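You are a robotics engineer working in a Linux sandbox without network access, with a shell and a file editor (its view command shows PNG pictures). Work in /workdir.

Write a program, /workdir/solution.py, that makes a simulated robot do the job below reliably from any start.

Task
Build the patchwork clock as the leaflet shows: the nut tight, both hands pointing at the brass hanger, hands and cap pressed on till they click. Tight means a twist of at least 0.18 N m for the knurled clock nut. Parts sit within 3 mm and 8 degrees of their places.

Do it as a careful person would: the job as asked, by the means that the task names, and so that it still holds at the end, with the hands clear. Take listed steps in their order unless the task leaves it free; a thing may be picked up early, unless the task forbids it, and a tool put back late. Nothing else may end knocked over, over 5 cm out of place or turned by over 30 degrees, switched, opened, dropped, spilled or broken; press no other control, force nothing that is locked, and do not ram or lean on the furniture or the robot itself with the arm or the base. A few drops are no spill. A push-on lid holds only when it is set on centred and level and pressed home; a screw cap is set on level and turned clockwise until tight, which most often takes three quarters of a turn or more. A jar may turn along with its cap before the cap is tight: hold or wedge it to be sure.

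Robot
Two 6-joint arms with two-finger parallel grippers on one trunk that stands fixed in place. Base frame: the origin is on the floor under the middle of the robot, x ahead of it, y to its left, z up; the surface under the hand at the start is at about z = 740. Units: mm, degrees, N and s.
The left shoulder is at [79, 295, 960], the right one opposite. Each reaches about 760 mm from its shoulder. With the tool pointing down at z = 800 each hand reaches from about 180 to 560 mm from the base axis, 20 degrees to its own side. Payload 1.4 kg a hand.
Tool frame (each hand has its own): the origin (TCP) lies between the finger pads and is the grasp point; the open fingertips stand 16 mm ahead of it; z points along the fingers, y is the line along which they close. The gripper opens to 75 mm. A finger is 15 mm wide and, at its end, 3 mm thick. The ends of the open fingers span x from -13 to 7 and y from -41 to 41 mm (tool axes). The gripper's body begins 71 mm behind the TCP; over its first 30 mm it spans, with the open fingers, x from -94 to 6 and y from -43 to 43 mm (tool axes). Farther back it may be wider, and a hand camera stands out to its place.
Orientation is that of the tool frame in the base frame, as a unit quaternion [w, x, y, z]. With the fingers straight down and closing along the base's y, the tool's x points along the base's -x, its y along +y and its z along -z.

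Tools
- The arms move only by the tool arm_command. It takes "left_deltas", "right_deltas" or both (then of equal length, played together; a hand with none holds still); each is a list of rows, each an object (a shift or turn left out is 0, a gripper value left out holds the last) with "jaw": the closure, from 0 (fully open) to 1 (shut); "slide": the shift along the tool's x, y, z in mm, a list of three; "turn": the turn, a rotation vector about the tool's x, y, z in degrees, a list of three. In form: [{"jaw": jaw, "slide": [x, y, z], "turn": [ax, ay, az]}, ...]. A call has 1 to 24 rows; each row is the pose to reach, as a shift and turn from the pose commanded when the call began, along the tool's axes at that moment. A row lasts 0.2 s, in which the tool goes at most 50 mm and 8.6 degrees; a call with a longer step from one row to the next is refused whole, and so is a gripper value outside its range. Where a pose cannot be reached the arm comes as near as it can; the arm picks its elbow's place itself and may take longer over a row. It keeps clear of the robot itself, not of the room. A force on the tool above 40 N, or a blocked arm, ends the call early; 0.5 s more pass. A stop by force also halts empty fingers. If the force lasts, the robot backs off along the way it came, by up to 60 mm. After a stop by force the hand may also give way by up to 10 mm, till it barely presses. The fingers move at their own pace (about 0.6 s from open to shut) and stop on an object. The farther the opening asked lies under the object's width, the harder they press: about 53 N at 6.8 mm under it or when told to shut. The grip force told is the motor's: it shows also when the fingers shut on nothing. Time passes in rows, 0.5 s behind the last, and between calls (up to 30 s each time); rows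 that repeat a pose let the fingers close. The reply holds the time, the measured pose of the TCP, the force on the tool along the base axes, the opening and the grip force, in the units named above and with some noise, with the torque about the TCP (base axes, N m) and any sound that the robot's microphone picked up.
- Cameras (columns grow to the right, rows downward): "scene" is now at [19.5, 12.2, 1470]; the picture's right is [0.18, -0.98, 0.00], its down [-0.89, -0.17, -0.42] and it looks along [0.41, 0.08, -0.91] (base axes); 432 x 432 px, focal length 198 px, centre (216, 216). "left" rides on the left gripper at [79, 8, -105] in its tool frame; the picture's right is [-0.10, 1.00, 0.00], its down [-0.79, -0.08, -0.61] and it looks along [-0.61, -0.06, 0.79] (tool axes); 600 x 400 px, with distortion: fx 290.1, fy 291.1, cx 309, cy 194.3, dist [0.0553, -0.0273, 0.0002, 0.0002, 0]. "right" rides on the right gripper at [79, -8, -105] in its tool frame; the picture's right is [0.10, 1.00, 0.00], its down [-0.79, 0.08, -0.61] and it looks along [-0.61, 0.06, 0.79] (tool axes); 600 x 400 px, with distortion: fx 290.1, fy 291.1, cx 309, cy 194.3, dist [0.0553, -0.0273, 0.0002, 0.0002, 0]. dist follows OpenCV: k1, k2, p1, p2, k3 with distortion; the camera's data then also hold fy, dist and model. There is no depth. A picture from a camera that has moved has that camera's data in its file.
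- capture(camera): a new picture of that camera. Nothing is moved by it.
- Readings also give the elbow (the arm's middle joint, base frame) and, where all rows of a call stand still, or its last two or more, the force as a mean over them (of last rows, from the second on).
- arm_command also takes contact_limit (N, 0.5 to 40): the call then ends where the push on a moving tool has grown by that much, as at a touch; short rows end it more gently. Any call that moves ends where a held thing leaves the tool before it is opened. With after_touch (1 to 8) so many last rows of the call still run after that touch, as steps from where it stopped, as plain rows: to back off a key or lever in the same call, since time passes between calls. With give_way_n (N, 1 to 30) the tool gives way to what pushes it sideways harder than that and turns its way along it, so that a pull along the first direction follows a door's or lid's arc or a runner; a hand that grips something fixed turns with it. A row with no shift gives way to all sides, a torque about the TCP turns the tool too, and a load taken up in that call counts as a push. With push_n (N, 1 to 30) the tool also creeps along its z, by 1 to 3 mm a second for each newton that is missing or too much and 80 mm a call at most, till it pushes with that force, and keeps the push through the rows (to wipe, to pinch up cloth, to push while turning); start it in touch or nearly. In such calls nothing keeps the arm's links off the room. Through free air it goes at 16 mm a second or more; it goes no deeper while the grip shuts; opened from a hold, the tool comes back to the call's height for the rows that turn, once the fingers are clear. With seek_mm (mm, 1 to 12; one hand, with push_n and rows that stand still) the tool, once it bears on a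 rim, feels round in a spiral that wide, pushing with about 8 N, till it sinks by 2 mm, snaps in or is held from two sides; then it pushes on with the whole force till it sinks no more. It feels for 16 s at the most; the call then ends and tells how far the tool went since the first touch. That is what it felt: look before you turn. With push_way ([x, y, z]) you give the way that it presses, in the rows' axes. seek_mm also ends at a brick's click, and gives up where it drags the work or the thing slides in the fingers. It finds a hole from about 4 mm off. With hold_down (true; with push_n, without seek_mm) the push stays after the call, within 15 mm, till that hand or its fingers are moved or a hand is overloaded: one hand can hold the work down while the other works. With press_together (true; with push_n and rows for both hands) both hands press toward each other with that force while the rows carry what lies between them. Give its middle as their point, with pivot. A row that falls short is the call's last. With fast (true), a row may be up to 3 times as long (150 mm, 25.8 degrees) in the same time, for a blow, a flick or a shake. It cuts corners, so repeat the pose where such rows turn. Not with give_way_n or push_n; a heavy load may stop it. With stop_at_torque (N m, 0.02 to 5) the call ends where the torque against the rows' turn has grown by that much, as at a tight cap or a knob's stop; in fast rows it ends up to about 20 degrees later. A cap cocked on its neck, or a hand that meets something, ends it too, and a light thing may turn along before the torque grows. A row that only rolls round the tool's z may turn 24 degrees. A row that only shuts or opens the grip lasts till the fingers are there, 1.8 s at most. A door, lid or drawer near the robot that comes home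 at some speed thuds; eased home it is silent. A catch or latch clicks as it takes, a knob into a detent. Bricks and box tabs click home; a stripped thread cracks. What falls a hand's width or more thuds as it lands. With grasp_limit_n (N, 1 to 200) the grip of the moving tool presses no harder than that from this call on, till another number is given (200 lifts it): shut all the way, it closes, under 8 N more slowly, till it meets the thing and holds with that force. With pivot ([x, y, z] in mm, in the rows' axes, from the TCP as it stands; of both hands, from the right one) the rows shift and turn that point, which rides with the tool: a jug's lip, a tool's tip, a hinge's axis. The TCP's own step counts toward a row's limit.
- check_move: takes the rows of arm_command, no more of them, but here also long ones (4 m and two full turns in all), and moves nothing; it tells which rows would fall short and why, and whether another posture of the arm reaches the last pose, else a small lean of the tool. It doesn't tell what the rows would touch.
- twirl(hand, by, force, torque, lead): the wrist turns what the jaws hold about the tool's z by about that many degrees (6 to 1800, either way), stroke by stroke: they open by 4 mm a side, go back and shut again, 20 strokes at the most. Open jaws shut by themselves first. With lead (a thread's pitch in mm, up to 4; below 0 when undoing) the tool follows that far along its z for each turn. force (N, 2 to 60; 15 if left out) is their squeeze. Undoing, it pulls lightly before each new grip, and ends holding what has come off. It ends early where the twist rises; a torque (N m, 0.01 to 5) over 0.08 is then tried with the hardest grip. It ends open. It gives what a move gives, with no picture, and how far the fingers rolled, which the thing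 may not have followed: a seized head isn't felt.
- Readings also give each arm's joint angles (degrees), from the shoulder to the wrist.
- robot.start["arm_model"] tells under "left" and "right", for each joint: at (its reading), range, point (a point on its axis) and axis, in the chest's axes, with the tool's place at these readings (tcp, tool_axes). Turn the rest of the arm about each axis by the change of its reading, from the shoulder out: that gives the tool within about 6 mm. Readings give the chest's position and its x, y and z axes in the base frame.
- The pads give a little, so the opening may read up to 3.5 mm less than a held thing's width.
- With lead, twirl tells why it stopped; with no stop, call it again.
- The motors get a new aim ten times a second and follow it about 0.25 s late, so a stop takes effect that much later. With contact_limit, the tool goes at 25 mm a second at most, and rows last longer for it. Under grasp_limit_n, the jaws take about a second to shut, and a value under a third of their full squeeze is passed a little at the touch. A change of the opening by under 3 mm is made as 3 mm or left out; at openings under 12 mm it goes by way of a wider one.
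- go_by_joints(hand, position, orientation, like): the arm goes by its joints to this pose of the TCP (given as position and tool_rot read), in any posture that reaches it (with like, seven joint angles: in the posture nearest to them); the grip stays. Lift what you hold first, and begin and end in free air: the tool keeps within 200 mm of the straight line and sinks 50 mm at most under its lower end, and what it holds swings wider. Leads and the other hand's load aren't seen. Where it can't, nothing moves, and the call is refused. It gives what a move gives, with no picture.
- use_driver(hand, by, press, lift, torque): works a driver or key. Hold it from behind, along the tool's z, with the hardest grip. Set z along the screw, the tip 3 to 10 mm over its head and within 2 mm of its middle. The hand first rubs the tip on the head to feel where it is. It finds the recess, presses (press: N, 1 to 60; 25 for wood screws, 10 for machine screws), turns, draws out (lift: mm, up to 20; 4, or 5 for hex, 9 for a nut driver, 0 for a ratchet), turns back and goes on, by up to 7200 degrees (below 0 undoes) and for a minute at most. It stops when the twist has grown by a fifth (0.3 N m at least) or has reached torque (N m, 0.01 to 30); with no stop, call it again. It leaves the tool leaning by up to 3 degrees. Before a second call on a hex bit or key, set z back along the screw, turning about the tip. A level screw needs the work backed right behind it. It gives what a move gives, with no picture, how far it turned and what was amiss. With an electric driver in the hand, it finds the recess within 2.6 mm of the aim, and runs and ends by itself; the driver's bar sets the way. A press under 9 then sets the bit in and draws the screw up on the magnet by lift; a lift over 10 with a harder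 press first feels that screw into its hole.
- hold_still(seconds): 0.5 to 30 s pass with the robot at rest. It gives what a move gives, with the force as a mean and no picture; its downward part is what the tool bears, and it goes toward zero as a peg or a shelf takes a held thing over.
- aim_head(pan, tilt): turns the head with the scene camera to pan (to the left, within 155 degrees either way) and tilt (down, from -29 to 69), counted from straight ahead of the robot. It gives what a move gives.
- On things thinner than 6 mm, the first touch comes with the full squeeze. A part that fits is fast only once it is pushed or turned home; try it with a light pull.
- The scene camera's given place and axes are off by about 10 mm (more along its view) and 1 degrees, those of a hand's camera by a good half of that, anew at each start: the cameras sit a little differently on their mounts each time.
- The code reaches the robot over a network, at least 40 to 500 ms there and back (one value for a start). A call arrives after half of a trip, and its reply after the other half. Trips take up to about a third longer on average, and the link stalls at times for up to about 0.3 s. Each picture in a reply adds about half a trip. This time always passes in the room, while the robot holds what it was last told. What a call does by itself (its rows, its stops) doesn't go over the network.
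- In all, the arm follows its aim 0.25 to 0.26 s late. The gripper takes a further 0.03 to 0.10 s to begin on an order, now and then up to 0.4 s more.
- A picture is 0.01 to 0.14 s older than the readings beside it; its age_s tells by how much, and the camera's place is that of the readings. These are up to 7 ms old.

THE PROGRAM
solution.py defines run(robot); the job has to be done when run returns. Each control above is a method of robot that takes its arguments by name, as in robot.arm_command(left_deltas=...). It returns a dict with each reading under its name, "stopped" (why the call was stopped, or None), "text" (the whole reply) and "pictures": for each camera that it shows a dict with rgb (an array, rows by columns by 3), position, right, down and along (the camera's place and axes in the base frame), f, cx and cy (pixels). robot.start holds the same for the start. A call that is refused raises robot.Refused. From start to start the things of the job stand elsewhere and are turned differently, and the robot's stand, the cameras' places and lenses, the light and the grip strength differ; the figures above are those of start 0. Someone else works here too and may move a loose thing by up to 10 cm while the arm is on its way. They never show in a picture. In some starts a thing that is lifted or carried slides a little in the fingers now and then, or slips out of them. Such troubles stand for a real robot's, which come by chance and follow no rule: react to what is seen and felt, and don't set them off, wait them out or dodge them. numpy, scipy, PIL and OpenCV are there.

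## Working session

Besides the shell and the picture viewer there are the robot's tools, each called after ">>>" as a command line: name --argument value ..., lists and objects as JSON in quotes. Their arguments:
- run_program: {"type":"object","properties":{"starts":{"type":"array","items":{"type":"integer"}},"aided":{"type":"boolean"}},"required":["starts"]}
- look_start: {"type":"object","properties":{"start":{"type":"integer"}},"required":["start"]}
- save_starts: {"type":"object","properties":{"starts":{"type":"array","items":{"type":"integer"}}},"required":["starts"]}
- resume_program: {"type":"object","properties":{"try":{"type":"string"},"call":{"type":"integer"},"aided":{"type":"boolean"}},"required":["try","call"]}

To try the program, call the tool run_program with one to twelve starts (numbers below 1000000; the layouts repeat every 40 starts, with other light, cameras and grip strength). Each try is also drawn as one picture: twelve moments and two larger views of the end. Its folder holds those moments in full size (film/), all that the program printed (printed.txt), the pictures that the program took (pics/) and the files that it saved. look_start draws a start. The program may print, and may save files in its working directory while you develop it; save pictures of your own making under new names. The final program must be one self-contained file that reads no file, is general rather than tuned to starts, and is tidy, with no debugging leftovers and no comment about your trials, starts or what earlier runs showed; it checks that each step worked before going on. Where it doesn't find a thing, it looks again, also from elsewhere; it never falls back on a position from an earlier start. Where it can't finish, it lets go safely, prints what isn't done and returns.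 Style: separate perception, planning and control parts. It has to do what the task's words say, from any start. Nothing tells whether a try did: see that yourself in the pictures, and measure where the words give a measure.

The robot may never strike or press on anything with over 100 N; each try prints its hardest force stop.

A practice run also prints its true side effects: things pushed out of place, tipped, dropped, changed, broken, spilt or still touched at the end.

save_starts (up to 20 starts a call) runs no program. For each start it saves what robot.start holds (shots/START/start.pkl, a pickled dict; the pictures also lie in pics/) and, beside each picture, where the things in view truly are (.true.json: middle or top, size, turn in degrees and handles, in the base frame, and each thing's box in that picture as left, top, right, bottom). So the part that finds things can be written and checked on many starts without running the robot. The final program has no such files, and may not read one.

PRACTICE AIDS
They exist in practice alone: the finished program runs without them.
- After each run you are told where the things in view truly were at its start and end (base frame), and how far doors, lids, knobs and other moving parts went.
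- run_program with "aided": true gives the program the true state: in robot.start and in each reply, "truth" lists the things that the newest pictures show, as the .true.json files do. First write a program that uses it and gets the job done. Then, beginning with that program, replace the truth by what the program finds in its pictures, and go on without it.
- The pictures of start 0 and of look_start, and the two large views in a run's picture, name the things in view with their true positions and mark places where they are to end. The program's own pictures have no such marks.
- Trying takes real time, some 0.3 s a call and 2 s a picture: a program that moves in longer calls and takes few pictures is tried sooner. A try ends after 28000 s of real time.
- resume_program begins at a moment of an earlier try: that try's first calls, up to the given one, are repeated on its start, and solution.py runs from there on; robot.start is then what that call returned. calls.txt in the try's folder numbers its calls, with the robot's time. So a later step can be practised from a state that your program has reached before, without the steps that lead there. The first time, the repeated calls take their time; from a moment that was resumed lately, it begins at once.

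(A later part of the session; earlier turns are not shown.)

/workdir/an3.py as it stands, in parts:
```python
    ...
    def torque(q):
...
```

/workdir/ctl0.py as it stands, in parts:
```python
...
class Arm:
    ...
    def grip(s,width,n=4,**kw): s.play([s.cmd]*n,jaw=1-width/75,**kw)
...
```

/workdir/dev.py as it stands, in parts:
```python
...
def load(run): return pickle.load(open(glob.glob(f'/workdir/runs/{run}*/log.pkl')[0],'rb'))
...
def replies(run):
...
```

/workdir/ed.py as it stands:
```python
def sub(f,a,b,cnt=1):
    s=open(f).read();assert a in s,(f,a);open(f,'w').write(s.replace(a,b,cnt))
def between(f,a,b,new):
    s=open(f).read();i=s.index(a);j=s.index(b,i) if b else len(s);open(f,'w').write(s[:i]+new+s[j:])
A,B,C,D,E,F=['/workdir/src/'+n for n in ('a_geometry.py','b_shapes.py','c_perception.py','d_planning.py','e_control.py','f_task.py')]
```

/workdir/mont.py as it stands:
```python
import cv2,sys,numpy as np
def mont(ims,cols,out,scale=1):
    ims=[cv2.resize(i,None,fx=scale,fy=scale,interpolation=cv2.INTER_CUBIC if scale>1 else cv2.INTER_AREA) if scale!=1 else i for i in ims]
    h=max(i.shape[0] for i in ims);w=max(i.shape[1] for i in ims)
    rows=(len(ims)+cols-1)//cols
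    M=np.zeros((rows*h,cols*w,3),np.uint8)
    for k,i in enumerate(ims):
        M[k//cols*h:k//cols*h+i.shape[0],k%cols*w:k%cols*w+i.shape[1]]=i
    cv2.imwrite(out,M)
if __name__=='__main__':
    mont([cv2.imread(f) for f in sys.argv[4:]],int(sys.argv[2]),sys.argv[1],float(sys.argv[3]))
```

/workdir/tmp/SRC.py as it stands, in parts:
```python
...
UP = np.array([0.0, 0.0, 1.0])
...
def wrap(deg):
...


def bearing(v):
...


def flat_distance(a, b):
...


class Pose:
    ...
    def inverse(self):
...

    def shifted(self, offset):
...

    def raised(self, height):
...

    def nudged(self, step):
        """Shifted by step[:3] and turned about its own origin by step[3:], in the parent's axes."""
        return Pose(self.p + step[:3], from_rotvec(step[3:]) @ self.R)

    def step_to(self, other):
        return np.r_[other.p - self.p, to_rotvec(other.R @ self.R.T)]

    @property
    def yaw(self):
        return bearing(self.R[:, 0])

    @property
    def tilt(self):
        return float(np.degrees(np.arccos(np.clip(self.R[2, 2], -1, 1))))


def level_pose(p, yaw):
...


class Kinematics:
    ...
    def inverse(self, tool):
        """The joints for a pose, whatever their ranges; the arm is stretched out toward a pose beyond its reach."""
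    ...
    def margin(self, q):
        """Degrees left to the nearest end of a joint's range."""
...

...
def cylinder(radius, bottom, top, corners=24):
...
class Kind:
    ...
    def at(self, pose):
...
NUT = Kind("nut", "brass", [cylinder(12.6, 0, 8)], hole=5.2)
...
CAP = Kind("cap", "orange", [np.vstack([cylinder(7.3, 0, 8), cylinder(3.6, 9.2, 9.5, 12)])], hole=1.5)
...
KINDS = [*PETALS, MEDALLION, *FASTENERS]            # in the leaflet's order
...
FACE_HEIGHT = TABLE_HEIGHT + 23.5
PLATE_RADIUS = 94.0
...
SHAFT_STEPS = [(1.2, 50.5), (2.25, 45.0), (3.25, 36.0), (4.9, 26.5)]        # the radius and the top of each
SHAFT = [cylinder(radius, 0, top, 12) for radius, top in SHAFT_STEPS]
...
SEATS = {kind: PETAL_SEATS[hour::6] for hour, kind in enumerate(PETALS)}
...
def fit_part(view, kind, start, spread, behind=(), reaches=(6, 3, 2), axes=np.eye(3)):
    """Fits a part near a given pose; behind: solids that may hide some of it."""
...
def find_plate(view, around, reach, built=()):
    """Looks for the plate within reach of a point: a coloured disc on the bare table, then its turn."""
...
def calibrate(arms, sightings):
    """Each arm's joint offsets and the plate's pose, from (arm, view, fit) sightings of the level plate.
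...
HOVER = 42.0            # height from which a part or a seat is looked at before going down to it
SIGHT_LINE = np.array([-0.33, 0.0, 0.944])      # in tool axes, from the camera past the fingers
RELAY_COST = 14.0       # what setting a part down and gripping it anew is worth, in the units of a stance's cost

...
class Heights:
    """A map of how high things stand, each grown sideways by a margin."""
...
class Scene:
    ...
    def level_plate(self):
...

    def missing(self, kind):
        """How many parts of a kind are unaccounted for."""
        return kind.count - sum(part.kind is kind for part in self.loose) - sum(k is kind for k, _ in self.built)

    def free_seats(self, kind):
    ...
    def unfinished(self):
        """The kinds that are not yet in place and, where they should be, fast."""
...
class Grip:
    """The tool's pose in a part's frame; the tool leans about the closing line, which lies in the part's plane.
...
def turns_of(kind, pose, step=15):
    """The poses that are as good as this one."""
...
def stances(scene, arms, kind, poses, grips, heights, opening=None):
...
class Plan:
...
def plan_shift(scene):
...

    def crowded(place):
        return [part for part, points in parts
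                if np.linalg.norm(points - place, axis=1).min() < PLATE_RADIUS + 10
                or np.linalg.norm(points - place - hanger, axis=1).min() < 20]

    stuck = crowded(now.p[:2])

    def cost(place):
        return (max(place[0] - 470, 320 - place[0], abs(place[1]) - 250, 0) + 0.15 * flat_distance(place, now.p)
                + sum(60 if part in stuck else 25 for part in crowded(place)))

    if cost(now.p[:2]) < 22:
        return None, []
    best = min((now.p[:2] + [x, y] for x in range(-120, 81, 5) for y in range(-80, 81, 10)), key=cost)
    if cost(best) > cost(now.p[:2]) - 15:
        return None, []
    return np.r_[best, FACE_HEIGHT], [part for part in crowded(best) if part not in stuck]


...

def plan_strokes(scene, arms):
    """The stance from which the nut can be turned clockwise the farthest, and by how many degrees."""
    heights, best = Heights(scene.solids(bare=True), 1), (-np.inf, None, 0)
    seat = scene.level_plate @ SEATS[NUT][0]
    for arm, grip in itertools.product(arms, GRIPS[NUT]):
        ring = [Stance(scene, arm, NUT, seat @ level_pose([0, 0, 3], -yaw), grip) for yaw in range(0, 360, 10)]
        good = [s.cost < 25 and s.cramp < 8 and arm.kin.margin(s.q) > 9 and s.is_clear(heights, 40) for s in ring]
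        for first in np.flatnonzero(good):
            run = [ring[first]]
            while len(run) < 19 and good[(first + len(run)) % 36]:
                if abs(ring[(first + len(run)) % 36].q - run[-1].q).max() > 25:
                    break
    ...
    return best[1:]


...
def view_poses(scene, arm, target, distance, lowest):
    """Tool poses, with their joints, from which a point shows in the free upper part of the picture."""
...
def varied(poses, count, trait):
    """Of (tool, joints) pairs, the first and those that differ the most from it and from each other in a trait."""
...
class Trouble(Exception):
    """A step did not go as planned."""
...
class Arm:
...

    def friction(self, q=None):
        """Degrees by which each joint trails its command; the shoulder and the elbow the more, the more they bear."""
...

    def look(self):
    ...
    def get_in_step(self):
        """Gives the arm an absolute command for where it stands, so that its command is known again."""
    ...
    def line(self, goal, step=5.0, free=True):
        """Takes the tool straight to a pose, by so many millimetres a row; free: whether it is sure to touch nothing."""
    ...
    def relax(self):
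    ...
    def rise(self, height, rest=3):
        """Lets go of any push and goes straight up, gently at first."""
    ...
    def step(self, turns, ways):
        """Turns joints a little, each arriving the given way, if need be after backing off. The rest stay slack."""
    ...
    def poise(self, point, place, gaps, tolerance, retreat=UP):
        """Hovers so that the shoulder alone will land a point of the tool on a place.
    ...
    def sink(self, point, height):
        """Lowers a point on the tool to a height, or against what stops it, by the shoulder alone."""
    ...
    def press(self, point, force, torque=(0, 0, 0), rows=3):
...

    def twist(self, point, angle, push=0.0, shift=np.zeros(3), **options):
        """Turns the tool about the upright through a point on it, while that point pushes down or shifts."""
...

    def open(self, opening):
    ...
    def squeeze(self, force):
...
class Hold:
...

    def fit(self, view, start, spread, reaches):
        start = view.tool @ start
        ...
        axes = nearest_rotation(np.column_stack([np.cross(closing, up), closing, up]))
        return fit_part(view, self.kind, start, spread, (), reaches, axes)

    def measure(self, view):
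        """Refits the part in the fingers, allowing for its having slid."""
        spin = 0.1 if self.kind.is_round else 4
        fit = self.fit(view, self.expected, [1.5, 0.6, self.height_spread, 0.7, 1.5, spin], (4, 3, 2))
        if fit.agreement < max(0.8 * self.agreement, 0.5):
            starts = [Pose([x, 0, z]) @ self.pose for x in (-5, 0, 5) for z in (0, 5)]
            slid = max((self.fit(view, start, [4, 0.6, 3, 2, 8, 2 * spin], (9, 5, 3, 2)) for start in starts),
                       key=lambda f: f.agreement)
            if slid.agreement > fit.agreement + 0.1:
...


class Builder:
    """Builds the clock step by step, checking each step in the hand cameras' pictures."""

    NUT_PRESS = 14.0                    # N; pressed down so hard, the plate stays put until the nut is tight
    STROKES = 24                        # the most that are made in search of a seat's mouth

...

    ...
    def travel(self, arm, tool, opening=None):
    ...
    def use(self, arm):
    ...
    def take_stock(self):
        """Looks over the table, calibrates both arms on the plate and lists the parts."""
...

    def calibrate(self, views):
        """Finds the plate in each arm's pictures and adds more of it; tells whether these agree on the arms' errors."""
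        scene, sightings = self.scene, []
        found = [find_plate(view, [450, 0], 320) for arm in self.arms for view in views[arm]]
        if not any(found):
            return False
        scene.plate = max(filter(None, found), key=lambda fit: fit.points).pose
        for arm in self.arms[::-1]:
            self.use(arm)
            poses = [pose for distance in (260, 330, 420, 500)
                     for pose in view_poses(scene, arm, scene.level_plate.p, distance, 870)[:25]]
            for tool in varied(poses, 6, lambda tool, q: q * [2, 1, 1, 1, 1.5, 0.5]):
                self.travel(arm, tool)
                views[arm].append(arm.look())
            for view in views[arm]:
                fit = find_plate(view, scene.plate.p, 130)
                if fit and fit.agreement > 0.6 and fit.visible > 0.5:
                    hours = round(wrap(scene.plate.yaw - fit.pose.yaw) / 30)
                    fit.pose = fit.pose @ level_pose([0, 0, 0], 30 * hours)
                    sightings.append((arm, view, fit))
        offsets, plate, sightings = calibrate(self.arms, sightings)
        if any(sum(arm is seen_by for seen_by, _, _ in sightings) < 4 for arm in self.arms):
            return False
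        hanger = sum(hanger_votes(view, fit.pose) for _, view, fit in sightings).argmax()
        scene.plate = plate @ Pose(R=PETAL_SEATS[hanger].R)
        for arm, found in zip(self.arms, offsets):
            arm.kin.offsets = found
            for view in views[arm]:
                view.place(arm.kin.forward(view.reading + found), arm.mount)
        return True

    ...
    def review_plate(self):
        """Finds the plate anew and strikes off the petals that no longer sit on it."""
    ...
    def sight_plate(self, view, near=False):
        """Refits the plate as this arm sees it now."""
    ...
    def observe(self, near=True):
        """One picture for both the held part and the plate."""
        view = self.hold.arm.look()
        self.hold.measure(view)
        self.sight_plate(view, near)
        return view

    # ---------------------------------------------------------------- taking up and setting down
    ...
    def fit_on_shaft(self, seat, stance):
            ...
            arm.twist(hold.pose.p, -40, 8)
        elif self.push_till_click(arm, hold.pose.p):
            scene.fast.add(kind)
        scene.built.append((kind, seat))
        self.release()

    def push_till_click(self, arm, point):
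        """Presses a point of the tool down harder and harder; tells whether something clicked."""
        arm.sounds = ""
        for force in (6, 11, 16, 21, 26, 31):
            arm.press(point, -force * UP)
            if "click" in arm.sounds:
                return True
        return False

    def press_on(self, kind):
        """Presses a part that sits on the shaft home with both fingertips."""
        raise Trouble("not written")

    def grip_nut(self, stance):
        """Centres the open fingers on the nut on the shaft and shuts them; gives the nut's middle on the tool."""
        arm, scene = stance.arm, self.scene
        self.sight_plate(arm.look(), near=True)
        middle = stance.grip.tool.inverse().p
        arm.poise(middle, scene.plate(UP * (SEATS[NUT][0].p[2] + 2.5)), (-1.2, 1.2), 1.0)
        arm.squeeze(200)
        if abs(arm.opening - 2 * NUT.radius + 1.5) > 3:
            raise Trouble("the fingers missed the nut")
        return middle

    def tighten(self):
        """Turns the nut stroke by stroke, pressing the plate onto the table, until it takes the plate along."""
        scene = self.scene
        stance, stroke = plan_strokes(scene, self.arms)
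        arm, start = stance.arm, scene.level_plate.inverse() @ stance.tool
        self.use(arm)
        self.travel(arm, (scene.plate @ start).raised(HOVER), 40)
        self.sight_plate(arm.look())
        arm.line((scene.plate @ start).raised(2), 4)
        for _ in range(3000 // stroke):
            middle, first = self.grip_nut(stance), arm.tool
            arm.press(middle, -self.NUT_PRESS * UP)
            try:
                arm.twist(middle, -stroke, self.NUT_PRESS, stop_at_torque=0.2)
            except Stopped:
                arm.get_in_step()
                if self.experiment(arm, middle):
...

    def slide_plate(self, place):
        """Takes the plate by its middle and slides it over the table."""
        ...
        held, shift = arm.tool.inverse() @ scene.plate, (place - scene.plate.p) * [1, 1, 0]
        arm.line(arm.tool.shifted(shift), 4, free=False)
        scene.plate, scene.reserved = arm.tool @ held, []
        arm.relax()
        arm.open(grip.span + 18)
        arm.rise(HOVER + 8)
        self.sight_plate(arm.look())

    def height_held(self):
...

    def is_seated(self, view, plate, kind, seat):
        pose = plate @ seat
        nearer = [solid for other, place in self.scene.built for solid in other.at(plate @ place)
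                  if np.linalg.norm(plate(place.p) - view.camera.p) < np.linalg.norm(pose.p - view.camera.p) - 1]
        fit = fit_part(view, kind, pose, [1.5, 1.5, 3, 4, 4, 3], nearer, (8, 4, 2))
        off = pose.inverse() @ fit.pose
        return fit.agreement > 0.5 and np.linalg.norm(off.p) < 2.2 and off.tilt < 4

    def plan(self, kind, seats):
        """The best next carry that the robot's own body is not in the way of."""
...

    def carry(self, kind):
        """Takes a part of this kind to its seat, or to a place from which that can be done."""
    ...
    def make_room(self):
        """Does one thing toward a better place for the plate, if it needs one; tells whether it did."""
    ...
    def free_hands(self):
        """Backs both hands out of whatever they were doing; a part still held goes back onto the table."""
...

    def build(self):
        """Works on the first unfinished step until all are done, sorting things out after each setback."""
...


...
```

View /workdir/tmp/a.png

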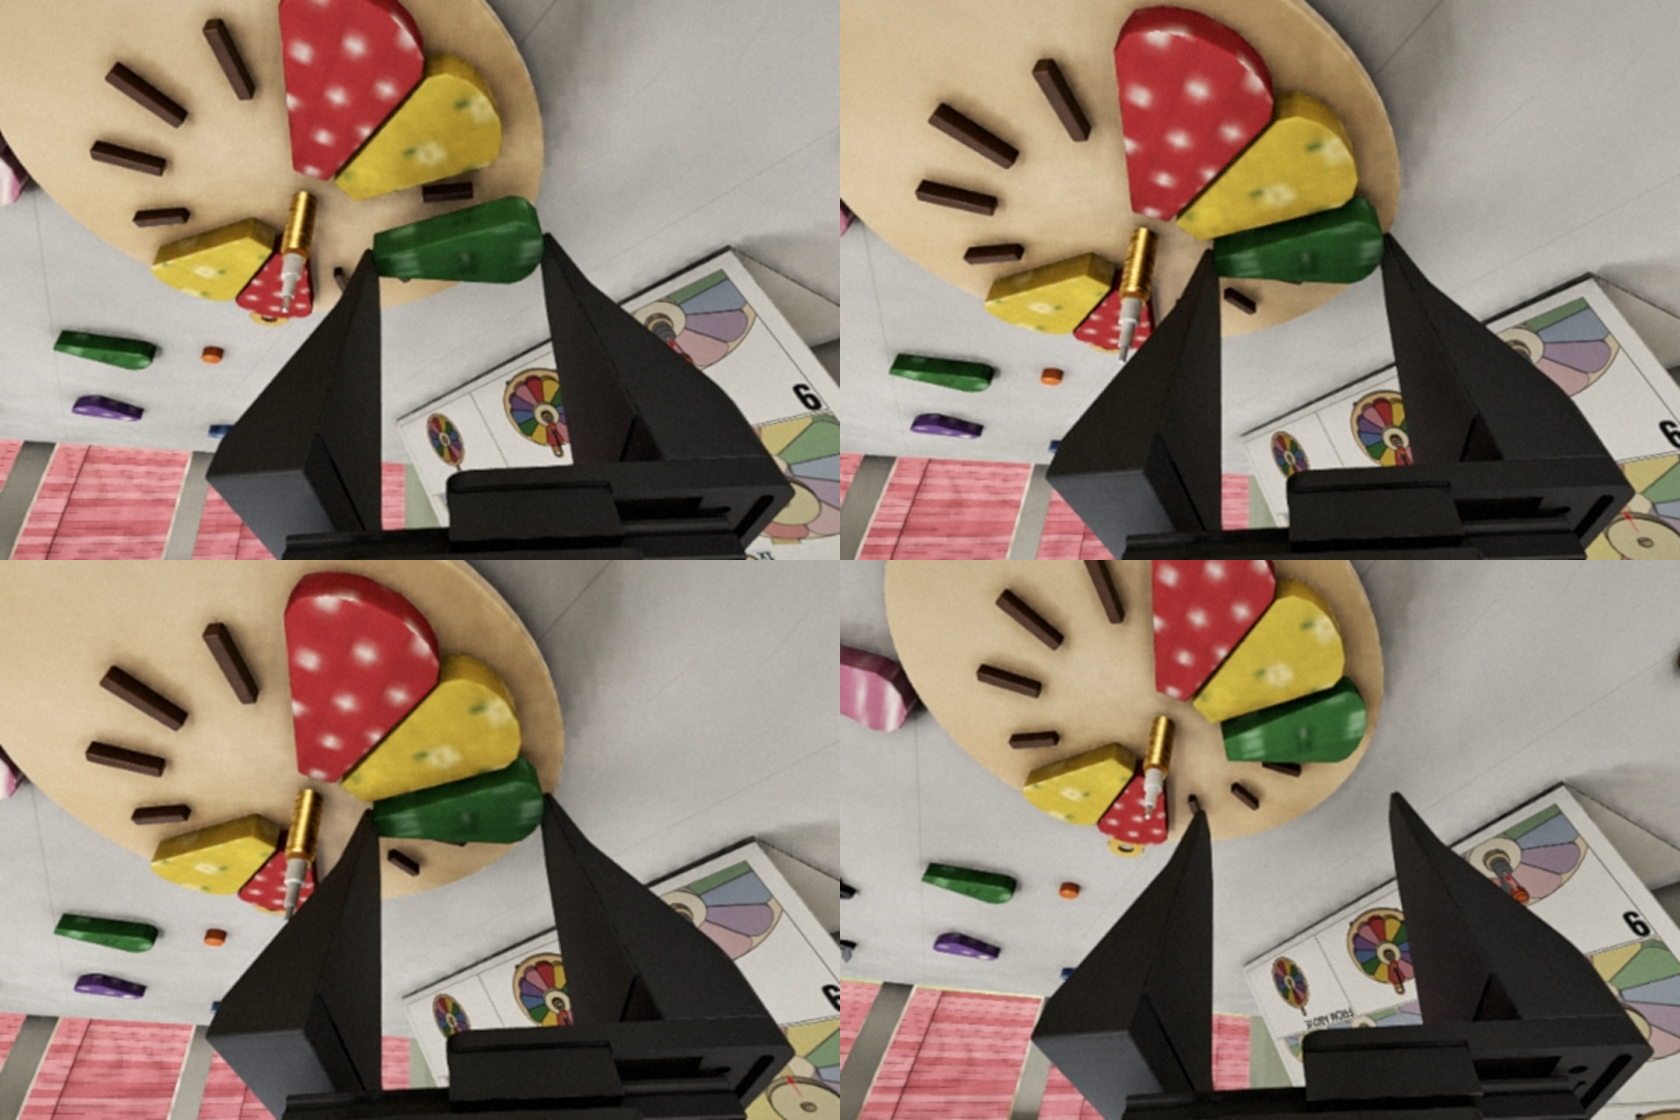

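```bash
cd /workdir && W=200 ./lg 033_start17 "." 289 301 | grep -v "    fit [gyr]" | head -60; echo; W=200 ./lg 033_start17 "." 760 797 | grep -v "   step\| fit " | head -70
```

```text
[289 584s] fit plate ag 0.84 n 324 vis 0.59
[289 584s] fit plate ag 0.87 n 357 vis 0.65
[289 584s] fit plate ag 0.88 n 338 vis 0.60
[289 584s] fit plate ag 0.84 n 322 vis 0.60
[289 584s] fit red petal ag 0.88 n 57 vis 1.00 [-0.77 0.28 1.83] [ 5.58 1.17 -1.48]
[289 584s] SEATED False
[289 584s] fit plate ag 0.87 n 356 vis 0.65
[289 584s] fit red petal ag 0.75 n 66 vis 1.00 [ 0.38 -0.48 0.2 ] [-3.54 -2.6 -1.64]
[289 584s] SEATED False
[289 584s] fit plate ag 0.89 n 340 vis 0.60
[289 584s] fit red petal ag 0.79 n 37 vis 0.52 [ 0.16 0.28 -0.97] [ 0.21 -1.36 -2.47]
[289 584s] SEATED True
[289 584s] fit plate ag 0.84 n 322 vis 0.60
[289 584s] fit red petal ag 0.89 n 39 vis 0.48 [ 0.36 0.35 -0.81] [-0.35 -0.54 0.07]
[289 584s] SEATED True
[289 584s] fit plate ag 0.84 n 322 vis 0.60
[289 584s] fit yellow petal ag 0.85 n 17 vis 0.32 [0.25 0.32 0.33] [ 0.37 -0.28 -0.12]
[289 584s] SEATED True
[289 584s] fit plate ag 0.84 n 322 vis 0.60
[289 584s] fit yellow petal ag 1.00 n 60 vis 0.63 [-0.15 -0.17 0.85] [ 0.08 -0.39 0.82]
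[289 584s] SEATED True
[289 584s] fit plate ag 0.84 n 322 vis 0.60
[289 584s] fit green petal ag 0.76 n 48 vis 1.00 [1.06 0.31 5.8 ] [-2.16 7.39 -3.89]
[289 584s] SEATED False
[289 584s] fit plate ag 0.87 n 356 vis 0.65
[289 584s] fit green petal ag 0.93 n 39 vis 0.65 [ 2.52 -0.06 3.83] [ 0.66 8.44 -2.5 ]
[289 584s] SEATED False
[289 584s] fit plate ag 0.89 n 340 vis 0.60
[289 584s] fit green petal ag 0.93 n 39 vis 0.44 [ 2.71 -0.08 3.96] [-0.62 1.81 -1.25]
[289 584s] SEATED False
[289 584s] SLIDE_PLATE
[290 592s] travel miss left [ 0.9 -0.84 -0.84 0. -0.31 0.01]
[291 592s] fit plate ag 0.83 n 403 vis 0.62
[291 592s] plate [-0.18 2.72 -0.72 -0.06 0.11 0.39]
[292 597s] line miss [ 0.32 -1.78 -0.25 -0.12 -0.22 -0.07] F [ 0.45 -0.93 2.3 ]
[293 597s] fit plate ag 0.80 n 440 vis 0.57
[293 597s] plate [-0.21 -0.55 0.01 -0.24 0.06 0. ]
[293 597s] poised in 0 [1.08 0.18] gap 2.7
[294 600s] squeeze 8.9
[295 604s] line miss [ 3.44 -6.59 1.22 -1.05 -1.11 -0.49] F [ 9.08 -4.63 -1.06]
[300 611s] fit plate ag 0.24 n 117 vis 0.62
[300 611s] TROUBLE in sight_plate the plate is not where it was
[300 611s] FREE_HANDS
[300 611s] REVIEW_PLATE
[301 614s] travel miss left [ 2.09 -0.37 -1.15 -0.28 -0.28 -0.21]

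[760 1475s] SEATED False
[760 1475s] SEATED True
[760 1475s] SEATED True
[760 1475s] SEATED False
[760 1475s] SEATED True
[760 1475s] SEATED False
[760 1475s] SEATED True
[760 1475s] SEATED False
[760 1475s] SEATED True
[760 1475s] SEATED False
[760 1475s] SEATED True
[760 1475s] SEATED True
[760 1475s] SEATED False
[760 1475s] SEATED True
[760 1475s] SLIDE_PLATE
[761 1483s] travel miss left [-1.34 -0.72 -2.92 0.14 0.18 -0.29]
[762 1483s] plate [ 1.45 1.04 0.39 0.04 -0.44 0.12]
[763 1487s] line miss [-0.19 -0.42 0.46 0. 0.05 0.02] F [-0.15 -0.78 2.43]
[764 1487s] plate [ 0.53 1.95 0.01 -0.06 0.02 0.29]
[765 1489s] step J1+ want 0.34 got 0.24 (bias -0.02 lag 0.02 J4- want -0.34 got -0.39 (bias 0.17 lag -0.01 others 0.08
[766 1491s] step J2+ want 0.26 got 0.07 (bias 0.05 lag 0.13 others 0.10
[766 1491s] poised in 2 [1.13 0.38] gap 3.1
[767 1494s] squeeze 8.6
[768 1495s] line miss [ 2.38 -5.27 0.5 -0.47 -0.57 -0.11] F [ 8.62 -4.76 -1.3 ]
[773 1502s] plate [-0.76 -1.95 0.92 0.39 0.49 -0.06]
[773 1502s] SLIDE_PLATE
[774 1505s] travel miss left [ 0.17 -0.62 0.55 -0.04 -0.11 -0.14]
[775 1505s] plate [-0.73 -1.51 -1.6 0.14 0.07 -0.18]
[776 1509s] line miss [ 1.14 0.59 -0.09 0.08 -0.15 0.14] F [0.72 0.31 2.34]
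[777 1509s] plate [ 0.21 -0.33 0.04 -0.04 -0.03 -0.09]
[777 1509s] poised in 0 [1.18 0.61] gap 2.9
[778 1512s] squeeze 8.9
[779 1514s] line miss [-4.4 0.81 0.14 0.32 0.99 0.15] F [-10.48 1.94 0.96]
[784 1521s] plate [-0.6 -0.4 1.28 -0.4 -0.91 0.25]
[784 1521s] SLIDE_PLATE
[785 1523s] travel miss left [-0.54 -1. -0.51 -0.02 0. -0.12]
[786 1523s] plate [ 0.75 -2.06 -0.33 -0.04 -0.19 -0.28]
[787 1527s] line miss [-0.58 -0. -0.71 0.03 0.08 0.06] F [-0.42 0.44 2.54]
[788 1527s] plate [-0.68 -0.32 -0.95 -0.05 0.14 -0.14]
[789 1530s] step J4- want -0.31 got -0.29 (bias 0.16 lag -0.00 others 0.08
[789 1530s] poised in 1 [0.94 0.08] gap 3.4
[790 1532s] squeeze 8.6
[791 1534s] line miss [-4.25 -0.25 -0.43 0.12 0.91 0.03] F [-9.61 1.75 0.86]
[796 1541s] plate [-0.12 -0.47 1.71 0.12 -0.91 0.19]
[796 1541s] SLIDE_PLATE
[797 1544s] travel miss left [ 0.31 1.05 1.58 0.05 -0.14 -0.04]
```

```bash
cd /workdir && cat tplmove.py; python - <<'E'
import sys
sys.argv=['x']
from dev import *
f=open('runs/033_start17/replies.pkl','rb');last=None
import pickle
while True:
    n,name,kw,r=pickle.load(f)
    if n>1000: break
    for t in r.get('truth') or []:
        if 'plate' in t['name']:
            c=(tuple(t['centre']),t['yaw'],t['tilt'])
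            if last is None or np.linalg.norm(np.subtract(c[0],last[0]))>1.5 or abs(c[1]-last[1])>1: print(n,c);last=c
E
```

```text
from dev import *
R=replies(sys.argv[1]); last=None; name=sys.argv[2] if len(sys.argv)>2 else 'plate'
for n,r in R.items():
    for t in r.get('truth',[]) or []:
        if name in t['name']:
            c=(tuple(int(x) for x in t['centre']),t['yaw'])
            if last is None or np.abs(np.array(c[0])-last[0]).max()>1 or abs(c[1]-last[1])>1: print(n,c,end='; '); last=c
print()
0 ((555.0, 135.0, 777.0), -176.0, 0)
78 ((519.0, 143.0, 779.0), -174.0, 2)
79 ((504.0, 146.0, 779.0), -173.0, 2)
81 ((505.0, 146.0, 777.0), -173.0, 0)
191 ((499.0, 143.0, 777.0), -170.0, 0)
246 ((497.0, 143.0, 777.0), -171.0, 0)
295 ((472.0, 163.0, 777.0), 176.0, 0)
403 ((470.0, 167.0, 777.0), 178.0, 0)
407 ((471.0, 169.0, 777.0), 179.0, 0)
410 ((470.0, 172.0, 777.0), 180.0, 0)
415 ((470.0, 172.0, 777.0), -180.0, 0)
424 ((468.0, 177.0, 777.0), -179.0, 0)
471 ((468.0, 179.0, 777.0), -178.0, 0)
547 ((467.0, 181.0, 777.0), -179.0, 0)
569 ((466.0, 183.0, 777.0), -180.0, 0)
571 ((466.0, 183.0, 777.0), 180.0, 0)
652 ((465.0, 181.0, 777.0), -179.0, 0)
657 ((465.0, 179.0, 777.0), -179.0, 0)
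724 ((464.0, 176.0, 777.0), -177.0, 0)
725 ((463.0, 174.0, 777.0), -177.0, 0)
726 ((462.0, 168.0, 777.0), -176.0, 0)
879 ((463.0, 170.0, 777.0), -176.0, 0)
```

```bash
cd /workdir && cat runs/033_start0/printed.txt | tail -12; W=170 ./lg 033_start0 "PLAN|TROUBLE|CHECKPOINT|TWIST|EXP|TEXT" | tail -62
```

```text
the fingers missed the nut; trying again
the nut does not go tight; trying again
the nut does not go tight; trying again
the nut does not go tight; trying again
something is in the way of the left hand; trying again
the nut does not go tight; trying again
gave up the nut does not go tight
calls 1547 clock 2550.5 cpu 77
[1402 2344s] TEXT arm_command stopped in row 4 (left hand: the torque grew by the amount asked; the commanded pose is now the measured one stopped in row 4 (left hand: th
[1402 2344s] TROUBLE in twist the left arm stopped: stopped in row 4 (left hand: the torque grew by the amount asked; the commanded pose is now the measured one
[1403 2345s] CHECKPOINT 1403 nut down
[1405 2346s] EXP start -0.3 [([473.0, 132.0, 777.0], -67.0, 0, ([459.0, 126.0, 788.0], 74.0, 0]
[1406 2348s] TWIST -10 14 J6 defl 5.60 T [-0.11 -0.25 0.96] F [-6.68 2.05 14.03] w 22.7 at [ 3.14 1.04 21.1 ]
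[1407 2348s] EXP -0.3 [([473.0, 132.0, 777.0], -67.0, 0, ([459.0, 126.0, 788.0], 74.0, 0]
[1414 2359s] TEXT arm_command stopped in row 4 (left hand: the torque grew by the amount asked; the commanded pose is now the measured one stopped in row 4 (left hand: th
[1414 2359s] TROUBLE in twist the left arm stopped: stopped in row 4 (left hand: the torque grew by the amount asked; the commanded pose is now the measured one
[1415 2360s] CHECKPOINT 1415 nut down
[1417 2362s] EXP start -0.1 [([473.0, 132.0, 777.0], -67.0, 0, ([459.0, 126.0, 788.0], 74.0, 0]
[1418 2364s] TWIST -10 14 J6 defl 5.53 T [-0.01 -0.15 0.92] F [-6.75 0.77 14.38] w 22.9 at [ 0.62 -0.53 20.82]
[1419 2364s] EXP -0.5 [([473.0, 132.0, 777.0], -67.0, 0, ([459.0, 126.0, 788.0], 73.0, 0]
[1426 2374s] TEXT arm_command stopped in row 4 (left hand: the torque grew by the amount asked; the commanded pose is now the measured one stopped in row 4 (left hand: th
[1426 2374s] TROUBLE in twist the left arm stopped: stopped in row 4 (left hand: the torque grew by the amount asked; the commanded pose is now the measured one
[1427 2374s] CHECKPOINT 1427 nut down
[1429 2376s] EXP start -0.2 [([472.0, 132.0, 777.0], -67.0, 0, ([459.0, 126.0, 788.0], 73.0, 0]
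[1430 2378s] TWIST -10 14 J6 defl 5.41 T [ 0.03 -0.14 0.95] F [-6.37 0.73 13.91] w 23.0 at [-0.16 -0.69 21.6 ]
[1431 2378s] EXP -0.4 [([472.0, 132.0, 777.0], -67.0, 0, ([459.0, 127.0, 788.0], 73.0, 0]
[1439 2391s] TEXT arm_command stopped in row 6 (left hand: the torque grew by the amount asked; the commanded pose is now the measured one stopped in row 6 (left hand: th
[1439 2391s] TROUBLE in twist the left arm stopped: stopped in row 6 (left hand: the torque grew by the amount asked; the commanded pose is now the measured one
[1440 2392s] CHECKPOINT 1440 nut down
[1442 2393s] EXP start -1.2 [([471.0, 133.0, 777.0], -68.0, 0, ([457.0, 127.0, 788.0], 72.0, 0]
[1443 2395s] TWIST -10 14 J6 defl 5.20 T [ 0.01 -0.16 0.89] F [-5.87 1.47 14.31] w 23.0 at [ 1.45 0.72 20.48]
[1444 2395s] EXP -0.4 [([471.0, 133.0, 777.0], -68.0, 0, ([457.0, 127.0, 788.0], 72.0, 0]
[1452 2408s] TEXT arm_command stopped in row 6 (left hand: the torque grew by the amount asked; the commanded pose is now the measured one stopped in row 6 (left hand: th
[1452 2408s] TROUBLE in twist the left arm stopped: stopped in row 6 (left hand: the torque grew by the amount asked; the commanded pose is now the measured one
[1453 2409s] CHECKPOINT 1453 nut down
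[1455 2411s] EXP start -0.2 [([472.0, 133.0, 777.0], -68.0, 0, ([458.0, 127.0, 788.0], 72.0, 0]
[1456 2412s] TWIST -10 14 J6 defl 5.30 T [-0.09 -0.24 0.91] F [-7.28 2. 14.4 ] w 23.0 at [-0.04 -0.85 21.4 ]
[1457 2412s] EXP -0.5 [([472.0, 133.0, 777.0], -68.0, 0, ([458.0, 127.0, 788.0], 72.0, 0]
[1468 2430s] TEXT arm_command stopped in row 4 (left hand: the torque grew by the amount asked; the commanded pose is now the measured one stopped in row 4 (left hand: th
[1468 2430s] TROUBLE in twist the left arm stopped: stopped in row 4 (left hand: the torque grew by the amount asked; the commanded pose is now the measured one
[1469 2431s] CHECKPOINT 1469 nut down
[1471 2433s] EXP start 0.5 [([472.0, 132.0, 777.0], -67.0, 0, ([458.0, 126.0, 788.0], 72.0, 0]
[1472 2435s] TWIST -10 14 J6 defl 1.51 T [-0.14 -0.31 0.34] F [-6.97 2.32 13.91] w 22.6 at [ 0.23 -0.66 20.76]
[1473 2435s] EXP -0.3 [([472.0, 132.0, 777.0], -67.0, 0, ([458.0, 126.0, 788.0], 72.0, 0]
[1480 2445s] TEXT arm_command stopped in row 6 (left hand: the torque grew by the amount asked; the commanded pose is now the measured one stopped in row 6 (left hand: th
[1480 2445s] TROUBLE in twist the left arm stopped: stopped in row 6 (left hand: the torque grew by the amount asked; the commanded pose is now the measured one
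[1481 2446s] CHECKPOINT 1481 nut down
[1483 2448s] EXP start -0.1 [([472.0, 132.0, 777.0], -67.0, 0, ([458.0, 126.0, 788.0], 73.0, 0]
[1484 2450s] TWIST -10 14 J6 defl 5.55 T [-0.05 -0.24 0.93] F [-7.37 1.93 14.47] w 23.0 at [-0.06 -0.69 21.36]
[1485 2450s] EXP -0.5 [([472.0, 132.0, 777.0], -67.0, 0, ([458.0, 126.0, 788.0], 72.0, 0]
[1493 2462s] TEXT arm_command stopped in row 4 (left hand: the torque grew by the amount asked; the commanded pose is now the measured one stopped in row 4 (left hand: th
[1493 2462s] TROUBLE in twist the left arm stopped: stopped in row 4 (left hand: the torque grew by the amount asked; the commanded pose is now the measured one
[1494 2463s] CHECKPOINT 1494 nut down
[1496 2465s] EXP start -0.3 [([472.0, 132.0, 777.0], -67.0, 0, ([458.0, 126.0, 788.0], 72.0, 0]
[1497 2467s] TWIST -10 14 J6 defl 5.62 T [ 0.03 -0.06 0.91] F [-6.71 1.79 13.7 ] w 22.9 at [ 1.26 0.2 21.96]
[1498 2467s] EXP -0.4 [([472.0, 132.0, 777.0], -67.0, 0, ([458.0, 126.0, 788.0], 72.0, 0]
[1507 2480s] TEXT arm_command stopped in row 3 (left hand: the torque grew by the amount asked; the commanded pose is now the measured one stopped in row 3 (left hand: th
[1507 2480s] TROUBLE in twist the left arm stopped: stopped in row 3 (left hand: the torque grew by the amount asked; the commanded pose is now the measured one
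[1508 2481s] CHECKPOINT 1508 nut down
[1510 2483s] EXP start -0.0 [([472.0, 131.0, 777.0], -67.0, 0, ([458.0, 125.0, 788.0], 72.0, 0]
[1511 2485s] TWIST -10 14 J6 defl 1.20 T [-0.16 -0.13 0.18] F [-6.15 2.19 13.5 ] w 22.6 at [ 1.15 0.05 20.95]
[1512 2485s] EXP -0.2 [([472.0, 131.0, 777.0], -67.0, 0, ([458.0, 125.0, 788.0], 72.0, 0]
[1519 2495s] TEXT arm_command stopped in row 6 (left hand: the torque grew by the amount asked; the commanded pose is now the measured one stopped in row 6 (left hand: th
[1519 2495s] TROUBLE in twist the left arm stopped: stopped in row 6 (left hand: the torque grew by the amount asked; the commanded pose is now the measured one
[1520 2496s] CHECKPOINT 1520 nut down
[1522 2498s] EXP start -0.2 [([472.0, 131.0, 777.0], -67.0, 0, ([458.0, 125.0, 788.0], 72.0, 0]
[1523 2500s] TWIST -10 14 J6 defl 5.64 T [ 0.02 -0.17 0.9 ] F [-7.25 1.51 14.16] w 22.9 at [ 0.42 -0.53 20.61]
[1524 2500s] EXP -0.5 [([472.0, 131.0, 777.0], -67.0, 0, ([458.0, 125.0, 788.0], 72.0, 0]
[1527 2505s] TROUBLE in tighten the nut does not go tight
[1547 2550s] CHECKPOINT 1547 end
```

```bash
cd /workdir && cat > /tmp/e1.py <<'E'
from ed import *
# --- occluders for the held part
sub(F,'''    def fit(self, view, start, spread, reaches):''','''    def fit(self, view, behind, start, spread, reaches):''')
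sub(F,'''        return fit_part(view, self.kind, start, spread, (), reaches, axes)''','''        return fit_part(view, self.kind, start, spread, behind, reaches, axes)''')
sub(F,'''    def measure(self, view):
        """Refits the part in the fingers, allowing for its having slid."""''','''    def measure(self, view, behind=()):
        """Refits the part in the fingers, allowing for its having slid; behind: solids that may hide some of it."""''')
sub(F,'''fit = self.fit(view, self.expected, [1.5''','''fit = self.fit(view, behind, self.expected, [1.5''')
sub(F,'''            slid = max((self.fit(view, start, [4, 0.6, 3, 2, 8, 2 * spin], (9, 5, 3, 2)) for start in starts),
                       key=lambda f: f.agreement)''','''            slid = max((self.fit(view, behind, start, [4, 0.6, 3, 2, 8, 2 * spin], (9, 5, 3, 2)) for start in starts),
                       key=lambda f: f.agreement)''')
sub(F,'''        view = self.hold.arm.look()
        self.hold.measure(view)
        self.sight_plate(view, near)
        return view
''','''        hold, view = self.hold, self.hold.arm.look()
        self.sight_plate(view, near)
        hold.measure(view, self.scene.screens(self.scene.plate, hold.kind, hold.where, view.camera.p))
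''')
between(F,'''    def is_seated(self, view, plate, kind, seat):''','''    def plan(self, kind, seats):''','''    def is_seated(self, view, plate, kind, seat):
        pose = plate @ seat
        behind = self.scene.screens(plate, kind, pose, view.camera.p)
        fit = fit_part(view, kind, pose, [1.5, 1.5, 3, 4, 4, 3], behind, (8, 4, 2))
        off = pose.inverse() @ fit.pose
        return fit.agreement > 0.5 and np.linalg.norm(off.p) < 2.2 and off.tilt < 4

''')
sub(D,'''    def missing(self, kind):''','''    def screens(self, plate, kind, pose, eye):
        """The solids on a plate that may hide from an eye some of a part in this pose."""
        level = plate.inverse()(pose.p)[2]
        if not kind.is_petal:
            solids = [cylinder(radius, level + kind.height, top, 12) for radius, top in SHAFT_STEPS
                      if top > level + kind.height]
            solids += [solid for other, seat in self.built if seat.p[2] > level + 3 for solid in other.at(seat)]
        else:
            solids = SHAFT + [solid for other, seat in self.built for solid in other.at(seat) if not other.is_petal
                              or level < 13 and flat_distance(plate(seat.p), eye) < flat_distance(pose.p, eye) - 4]
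        return [plate(solid) for solid in solids]

    def missing(self, kind):''')
# --- calibration
between(F,'''    def calibrate(self, views):''','''        hanger = sum(hanger_votes''','''    def calibrate(self, views):
        """Finds the plate in each arm's pictures and adds more of it; tells whether these agree on the arms' errors.

        The arm that looks first also looks last, so that it shows if the plate is moved in between.
        """
        scene, shots, sightings = self.scene, [], []
        found = [find_plate(view, [450, 0], 320) for arm in self.arms for view in views[arm]]
        if not any(found):
            return False
        scene.plate = max(filter(None, found), key=lambda fit: fit.points).pose
        for arm in self.arms[::-1]:
            poses = [pose for distance in (260, 330, 420, 500)
                     for pose in view_poses(scene, arm, scene.level_plate.p, distance, 870)[:25]]
            shots += [(arm, tool) for tool in varied(poses, 6, lambda tool, q: q * [2, 1, 1, 1, 1.5, 0.5])]
        for arm, tool in shots + shots[2:3]:
            self.use(arm)
            self.travel(arm, tool)
            views[arm].append(arm.look())
        for arm, view in ((arm, view) for arm in self.arms for view in views[arm]):
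            fit = find_plate(view, scene.plate.p, 130)
            if fit and fit.agreement > 0.6 and fit.visible > 0.5:
                hours = round(wrap(scene.plate.yaw - fit.pose.yaw) / 30)
                fit.pose = fit.pose @ level_pose([0, 0, 0], 30 * hours)
                sightings.append((arm, view, fit))
        offsets, plate, agreeing = calibrate(self.arms, sightings)
        if (len(agreeing) < len(sightings) - 1 or abs(offsets).max() > 6
                or any(sum(arm is seen_by for seen_by, _, _ in agreeing) < 4 for arm in self.arms)
                or any(view is views[self.arms[-1]][-1] for _, view, _ in set(sightings) - set(agreeing))):
            return False
''')
sub(F,'''for _, view, fit in sightings).argmax()''','''for _, view, fit in agreeing).argmax()''')
# --- sliding
sub(D,'''    def crowded(place):
        return [part for part, points in parts
                if np.linalg.norm(points - place, axis=1).min() < PLATE_RADIUS + 10
                or np.linalg.norm(points - place - hanger, axis=1).min() < 20]

    stuck = crowded(now.p[:2])

    def cost(place):
        return (max(place[0] - 470, 320 - place[0], abs(place[1]) - 250, 0) + 0.15 * flat_distance(place, now.p)
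                + sum(60 if part in stuck else 25 for part in crowded(place)))

    if cost(now.p[:2]) < 22:
        return None, []
    best = min((now.p[:2] + [x, y] for x in range(-120, 81, 5) for y in range(-80, 81, 10)), key=cost)
    if cost(best) > cost(now.p[:2]) - 15:
        return None, []
    return np.r_[best, FACE_HEIGHT], [part for part in crowded(best) if part not in stuck]
''','''    def crowded(place, gap):
        return [part for part, points in parts
                if np.linalg.norm(points - place, axis=1).min() < PLATE_RADIUS + gap
                or np.linalg.norm(points - place - hanger, axis=1).min() < 12 + gap]

    stuck = crowded(now.p[:2], 2)

    def cost(place, gap=12):
        return (max(place[0] - 470, 320 - place[0], abs(place[1]) - 250, 0) + 0.15 * flat_distance(place, now.p)
                + sum(60 if part in stuck else 25 for part in crowded(place, gap)))

    if cost(now.p[:2], 2) < 22:
        return None, []
    best = min((now.p[:2] + [x, y] for x in range(-120, 81, 5) for y in range(-80, 81, 10) if np.hypot(x, y) >= 20),
               key=cost)
    if cost(best) > cost(now.p[:2], 2) - 15:
        return None, []
    return np.r_[best, FACE_HEIGHT], [part for part in crowded(best, 12) if part not in stuck]
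''')
sub(F,'''        arm.line(arm.tool.shifted(shift), 4, free=False)
''','''        arm.line(arm.tool.shifted(shift * (1 + 5 / np.linalg.norm(shift))), 4, free=False)
''')
sub(F,'''        arm.rise(HOVER + 8)
        self.sight_plate(arm.look())
''','''        arm.rise(HOVER + 8)
        self.review_plate()
''')
# --- nut and push fits
between(F,'''    def push_till_click(self, arm, point):''','''    def slide_plate(self, place):''','''    def push_till_click(self, arm, point):
        """Presses a point of the tool down harder and harder; tells whether something clicked."""
        arm.sounds = ""
        for force in range(5, 36, 3):
            arm.press(point, -force * UP)
            if "click" in arm.sounds:
                return True
        return False

    def press_on(self, kind):
        """Presses a part that sits on the shaft home with both fingertips."""
        scene = self.scene
        stance = plan_press(scene, self.arms, kind)
        if stance is None:
            raise Trouble(f"the {kind.name} is out of reach")
        arm, start = stance.arm, scene.level_plate.inverse() @ stance.tool
        tips = stance.tool.inverse()(stance.pose(UP * kind.height))
        self.use(arm)
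        self.travel(arm, (scene.plate @ start).raised(HOVER), stance.grip.span)
        self.sight_plate(arm.look())
        for height in (22, 8):
            arm.line((scene.plate @ start).raised(height), 3)
            self.sight_plate(arm.look(), near=True)
            arm.poise(tips, scene.plate(start(tips)), (height - 3, height + 3), 0.8)
        arm.sink(tips, scene.plate(start(tips))[2] - 2)
        clicked = self.push_till_click(arm, tips)
        arm.let_up(tips)
        arm.rise(HOVER)
        if not clicked:
            raise Trouble(f"the {kind.name} does not click")
        scene.fast.add(kind)

    def grip_nut(self, stance):
        """Centres the open fingers on the nut on the shaft and shuts them; gives the nut's middle on the tool."""
        arm, scene = stance.arm, self.scene
        self.sight_plate(arm.look(), near=True)
        place = scene.plate(UP * NUT_GRIP_HEIGHT)
        arm.poise(stance.grip.tool.inverse().p, place, (-1.8, 1.8), 2.0)
        arm.squeeze(200)
        if abs(arm.opening - 2 * NUT.radius + 1.5) > 3:
            raise Trouble("the fingers missed the nut")
        return arm.tool.inverse()(place) * [1, 0, 1]

    def snug_up(self, arm, middle):
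        """Turns the gripped nut on by a few degrees at a time; tells whether it resists as a tight one does."""
        arm.press(middle, -self.NUT_PRESS * UP)
        for _ in range(5):
            if arm.kin.margin(arm.q) < 8:
                break
            arm.twist(middle, -7, self.NUT_PRESS)
            if arm.twist_felt > self.NUT_TWIST:
                return True
        return False

    def tighten(self):
        """Turns the nut stroke by stroke, pressing the plate onto the table, until it is tight."""
        scene = self.scene
        stance, stroke = plan_strokes(scene, self.arms)
        if stance is None:
            raise Trouble("the nut is out of reach")
        arm, start = stance.arm, scene.level_plate.inverse() @ stance.tool
        self.use(arm)
        self.travel(arm, (scene.plate @ start).raised(HOVER), 40)
        self.sight_plate(arm.look())
        arm.line((scene.plate @ start).raised(1), 4)
        for _ in range(3000 // stroke):
            middle, first = self.grip_nut(stance), arm.tool
            arm.press(middle, -self.NUT_PRESS * UP)
            try:
                arm.twist(middle, -stroke, self.NUT_PRESS, stop_at_torque=0.2)
            except Stopped:
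                arm.get_in_step()
                if self.snug_up(arm, middle):
                    break
            arm.relax()
            arm.open(40)
            back = (bearing(first.R[:, 1]) - bearing(arm.tool.R[:, 1]) + 60) % 360 - 60
            arm.twist(middle, back, shift=scene.plate(start(middle)) - arm.tool(middle))
        else:
            raise Trouble("the nut does not go tight")
        arm.relax()
        arm.open(40)
        arm.rise(HOVER)
        scene.fast.add(NUT)

''')
sub(F,'''    NUT_PRESS = 14.0                    # N; pressed down so hard, the plate stays put until the nut is tight
''','''    NUT_PRESS = 14.0                    # N; pressed down so hard, the plate does not turn along with the nut
    NUT_TWIST = 0.3                     # N m, well over what counts as tight
''')
sub(F,'''        elif self.push_till_click(arm, hold.pose.p):
            scene.fast.add(kind)
''','''        else:
            if self.push_till_click(arm, hold.pose.p):
                scene.fast.add(kind)
            arm.let_up(hold.pose.p)
''')
sub(E,'''    def twist(self, point''','''    def let_up(self, point):
        """Takes a hard push off gradually."""
        self.press(point, -3 * UP, rows=6)

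    def twist(self, point''')
sub(E,'''    def friction(self, q=None):''','''    @property
    def twist_felt(self):
        """The clockwise twist (N m) beyond the last joint's friction: the lesser of two ways to reckon it."""
        spring = np.radians(self.command - self.slack)[5] * self.STIFFNESS[5]
        return min(spring, self.torque[2]) - np.radians(self.FRICTION[5]) * self.STIFFNESS[5]

    def friction(self, q=None):''')
sub(D,'''def plan_strokes(scene, arms):''','''def plan_press(scene, arms, kind):
    """The stance in which both fingertips stand on top of a part on the shaft, on either side of the shaft."""
    span = 2.0 if kind is CAP else 2 * kind.hole + 3
    grips = [Grip(((0, 0), 90, span), lean, kind.height) for lean in (-5, 0, 5, 10)]
    found = stances(scene, arms, kind, turns_of(NUT, scene.level_plate @ SEATS[kind][0]), grips,
                    Heights([s for part in scene.loose for s in part.kind.at(part.pose)], 3), span)
    return min(found, key=lambda stance: stance.cost + abs(stance.grip.lean), default=None)


def plan_strokes(scene, arms):''')
sub(D,'''    seat = scene.level_plate @ SEATS[NUT][0]
''','''    seat = scene.level_plate.raised(NUT_GRIP_HEIGHT)
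''')
sub(D,'''seat @ level_pose([0, 0, 3], -yaw)''','''seat @ level_pose([0, 0, 0], -yaw)''')
sub(D,'''RELAY_COST = 14.0 ''','''NUT_GRIP_HEIGHT = 23.5  # of the fingertips over the plate while they turn the nut
RELAY_COST = 14.0 ''')
between(F,'''    def build(self):''',None,'''    def work_on(self, kind):
        """Does the next thing toward finishing a step."""
        if self.scene.free_seats(kind):
            if not self.make_room():
                self.carry(kind)
        elif kind is NUT:
            self.tighten()
        else:
            self.press_on(kind)

    def build(self):
        """Works on the first unfinished step until all are done, sorting things out after each setback."""
        turns, disturbed = dict.fromkeys(KINDS, 0), False
        while self.scene.unfinished():
            kind = self.scene.unfinished()[0]
            turns[kind] += 1
            if turns[kind] > self.TURNS * kind.count:
                raise Trouble(f"there is no headway with the {kind.name}")
            try:
                if disturbed:
                    self.free_hands()
                    self.review_plate()
                    disturbed = False
                if kind is self.scene.unfinished()[0]:
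                    self.work_on(kind)
            except Trouble as trouble:
                print(f"{trouble}; trying again")
                disturbed = disturbed or not isinstance(trouble, Moved)


def run(robot):
    builder = Builder(robot)
    builder.take_stock()
    builder.build()
''')
sub(F,'''    STROKES = 24 ''','''    TURNS = 9                           # the most that are spent on one part
    STROKES = 24 ''')
E
python /tmp/e1.py 2>&1 | tail -3; PYTHONPATH=. python /tmp/e1.py; python -c "
from dev import *
import pickle
for s in range(20):
    d=pickle.load(open(f'shots/{s}/start.pkl','rb')); print(s,d['left_position'][0],end='; ')"
```

```text
0 332.3; 1 287.8; 2 329.4; 3 319.4; 4 345.6; 5 264.3; 6 269.8; 7 279.3; 8 320.3; 9 290.8; 10 290.6; 11 325.7; 12 313.1; 13 291.6; 14 353.0; 15 310.2; 16 276.7; 17 283.5; 18 320.5; 19 290.4; Traceback (most recent call last):
  File "/tmp/e1.py", line 3, in <module>
    sub(F,'''    def fit(self, view, start, spread, reaches):''','''    def fit(self, view, behind, start, spread, reaches):''')
    ~~~^^^^^^^^^^^^^^^^^^^^^^^^^^^^^^^^^^^^^^^^^^^^^^^^^^^^^^^^^^^^^^^^^^^^^^^^^^^^^^^^^^^^^^^^^^^^^^^^^^^^^^^^^^^^^^^^^^^^^^^^^
  File "/workdir/ed.py", line 2, in sub
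    s=open(f).read();assert a in s,(f,a);open(f,'w').write(s.replace(a,b,cnt))
                            ^^^^^^
AssertionError: ('/workdir/src/f_task.py', '    def fit(self, view, start, spread, reaches):')
```

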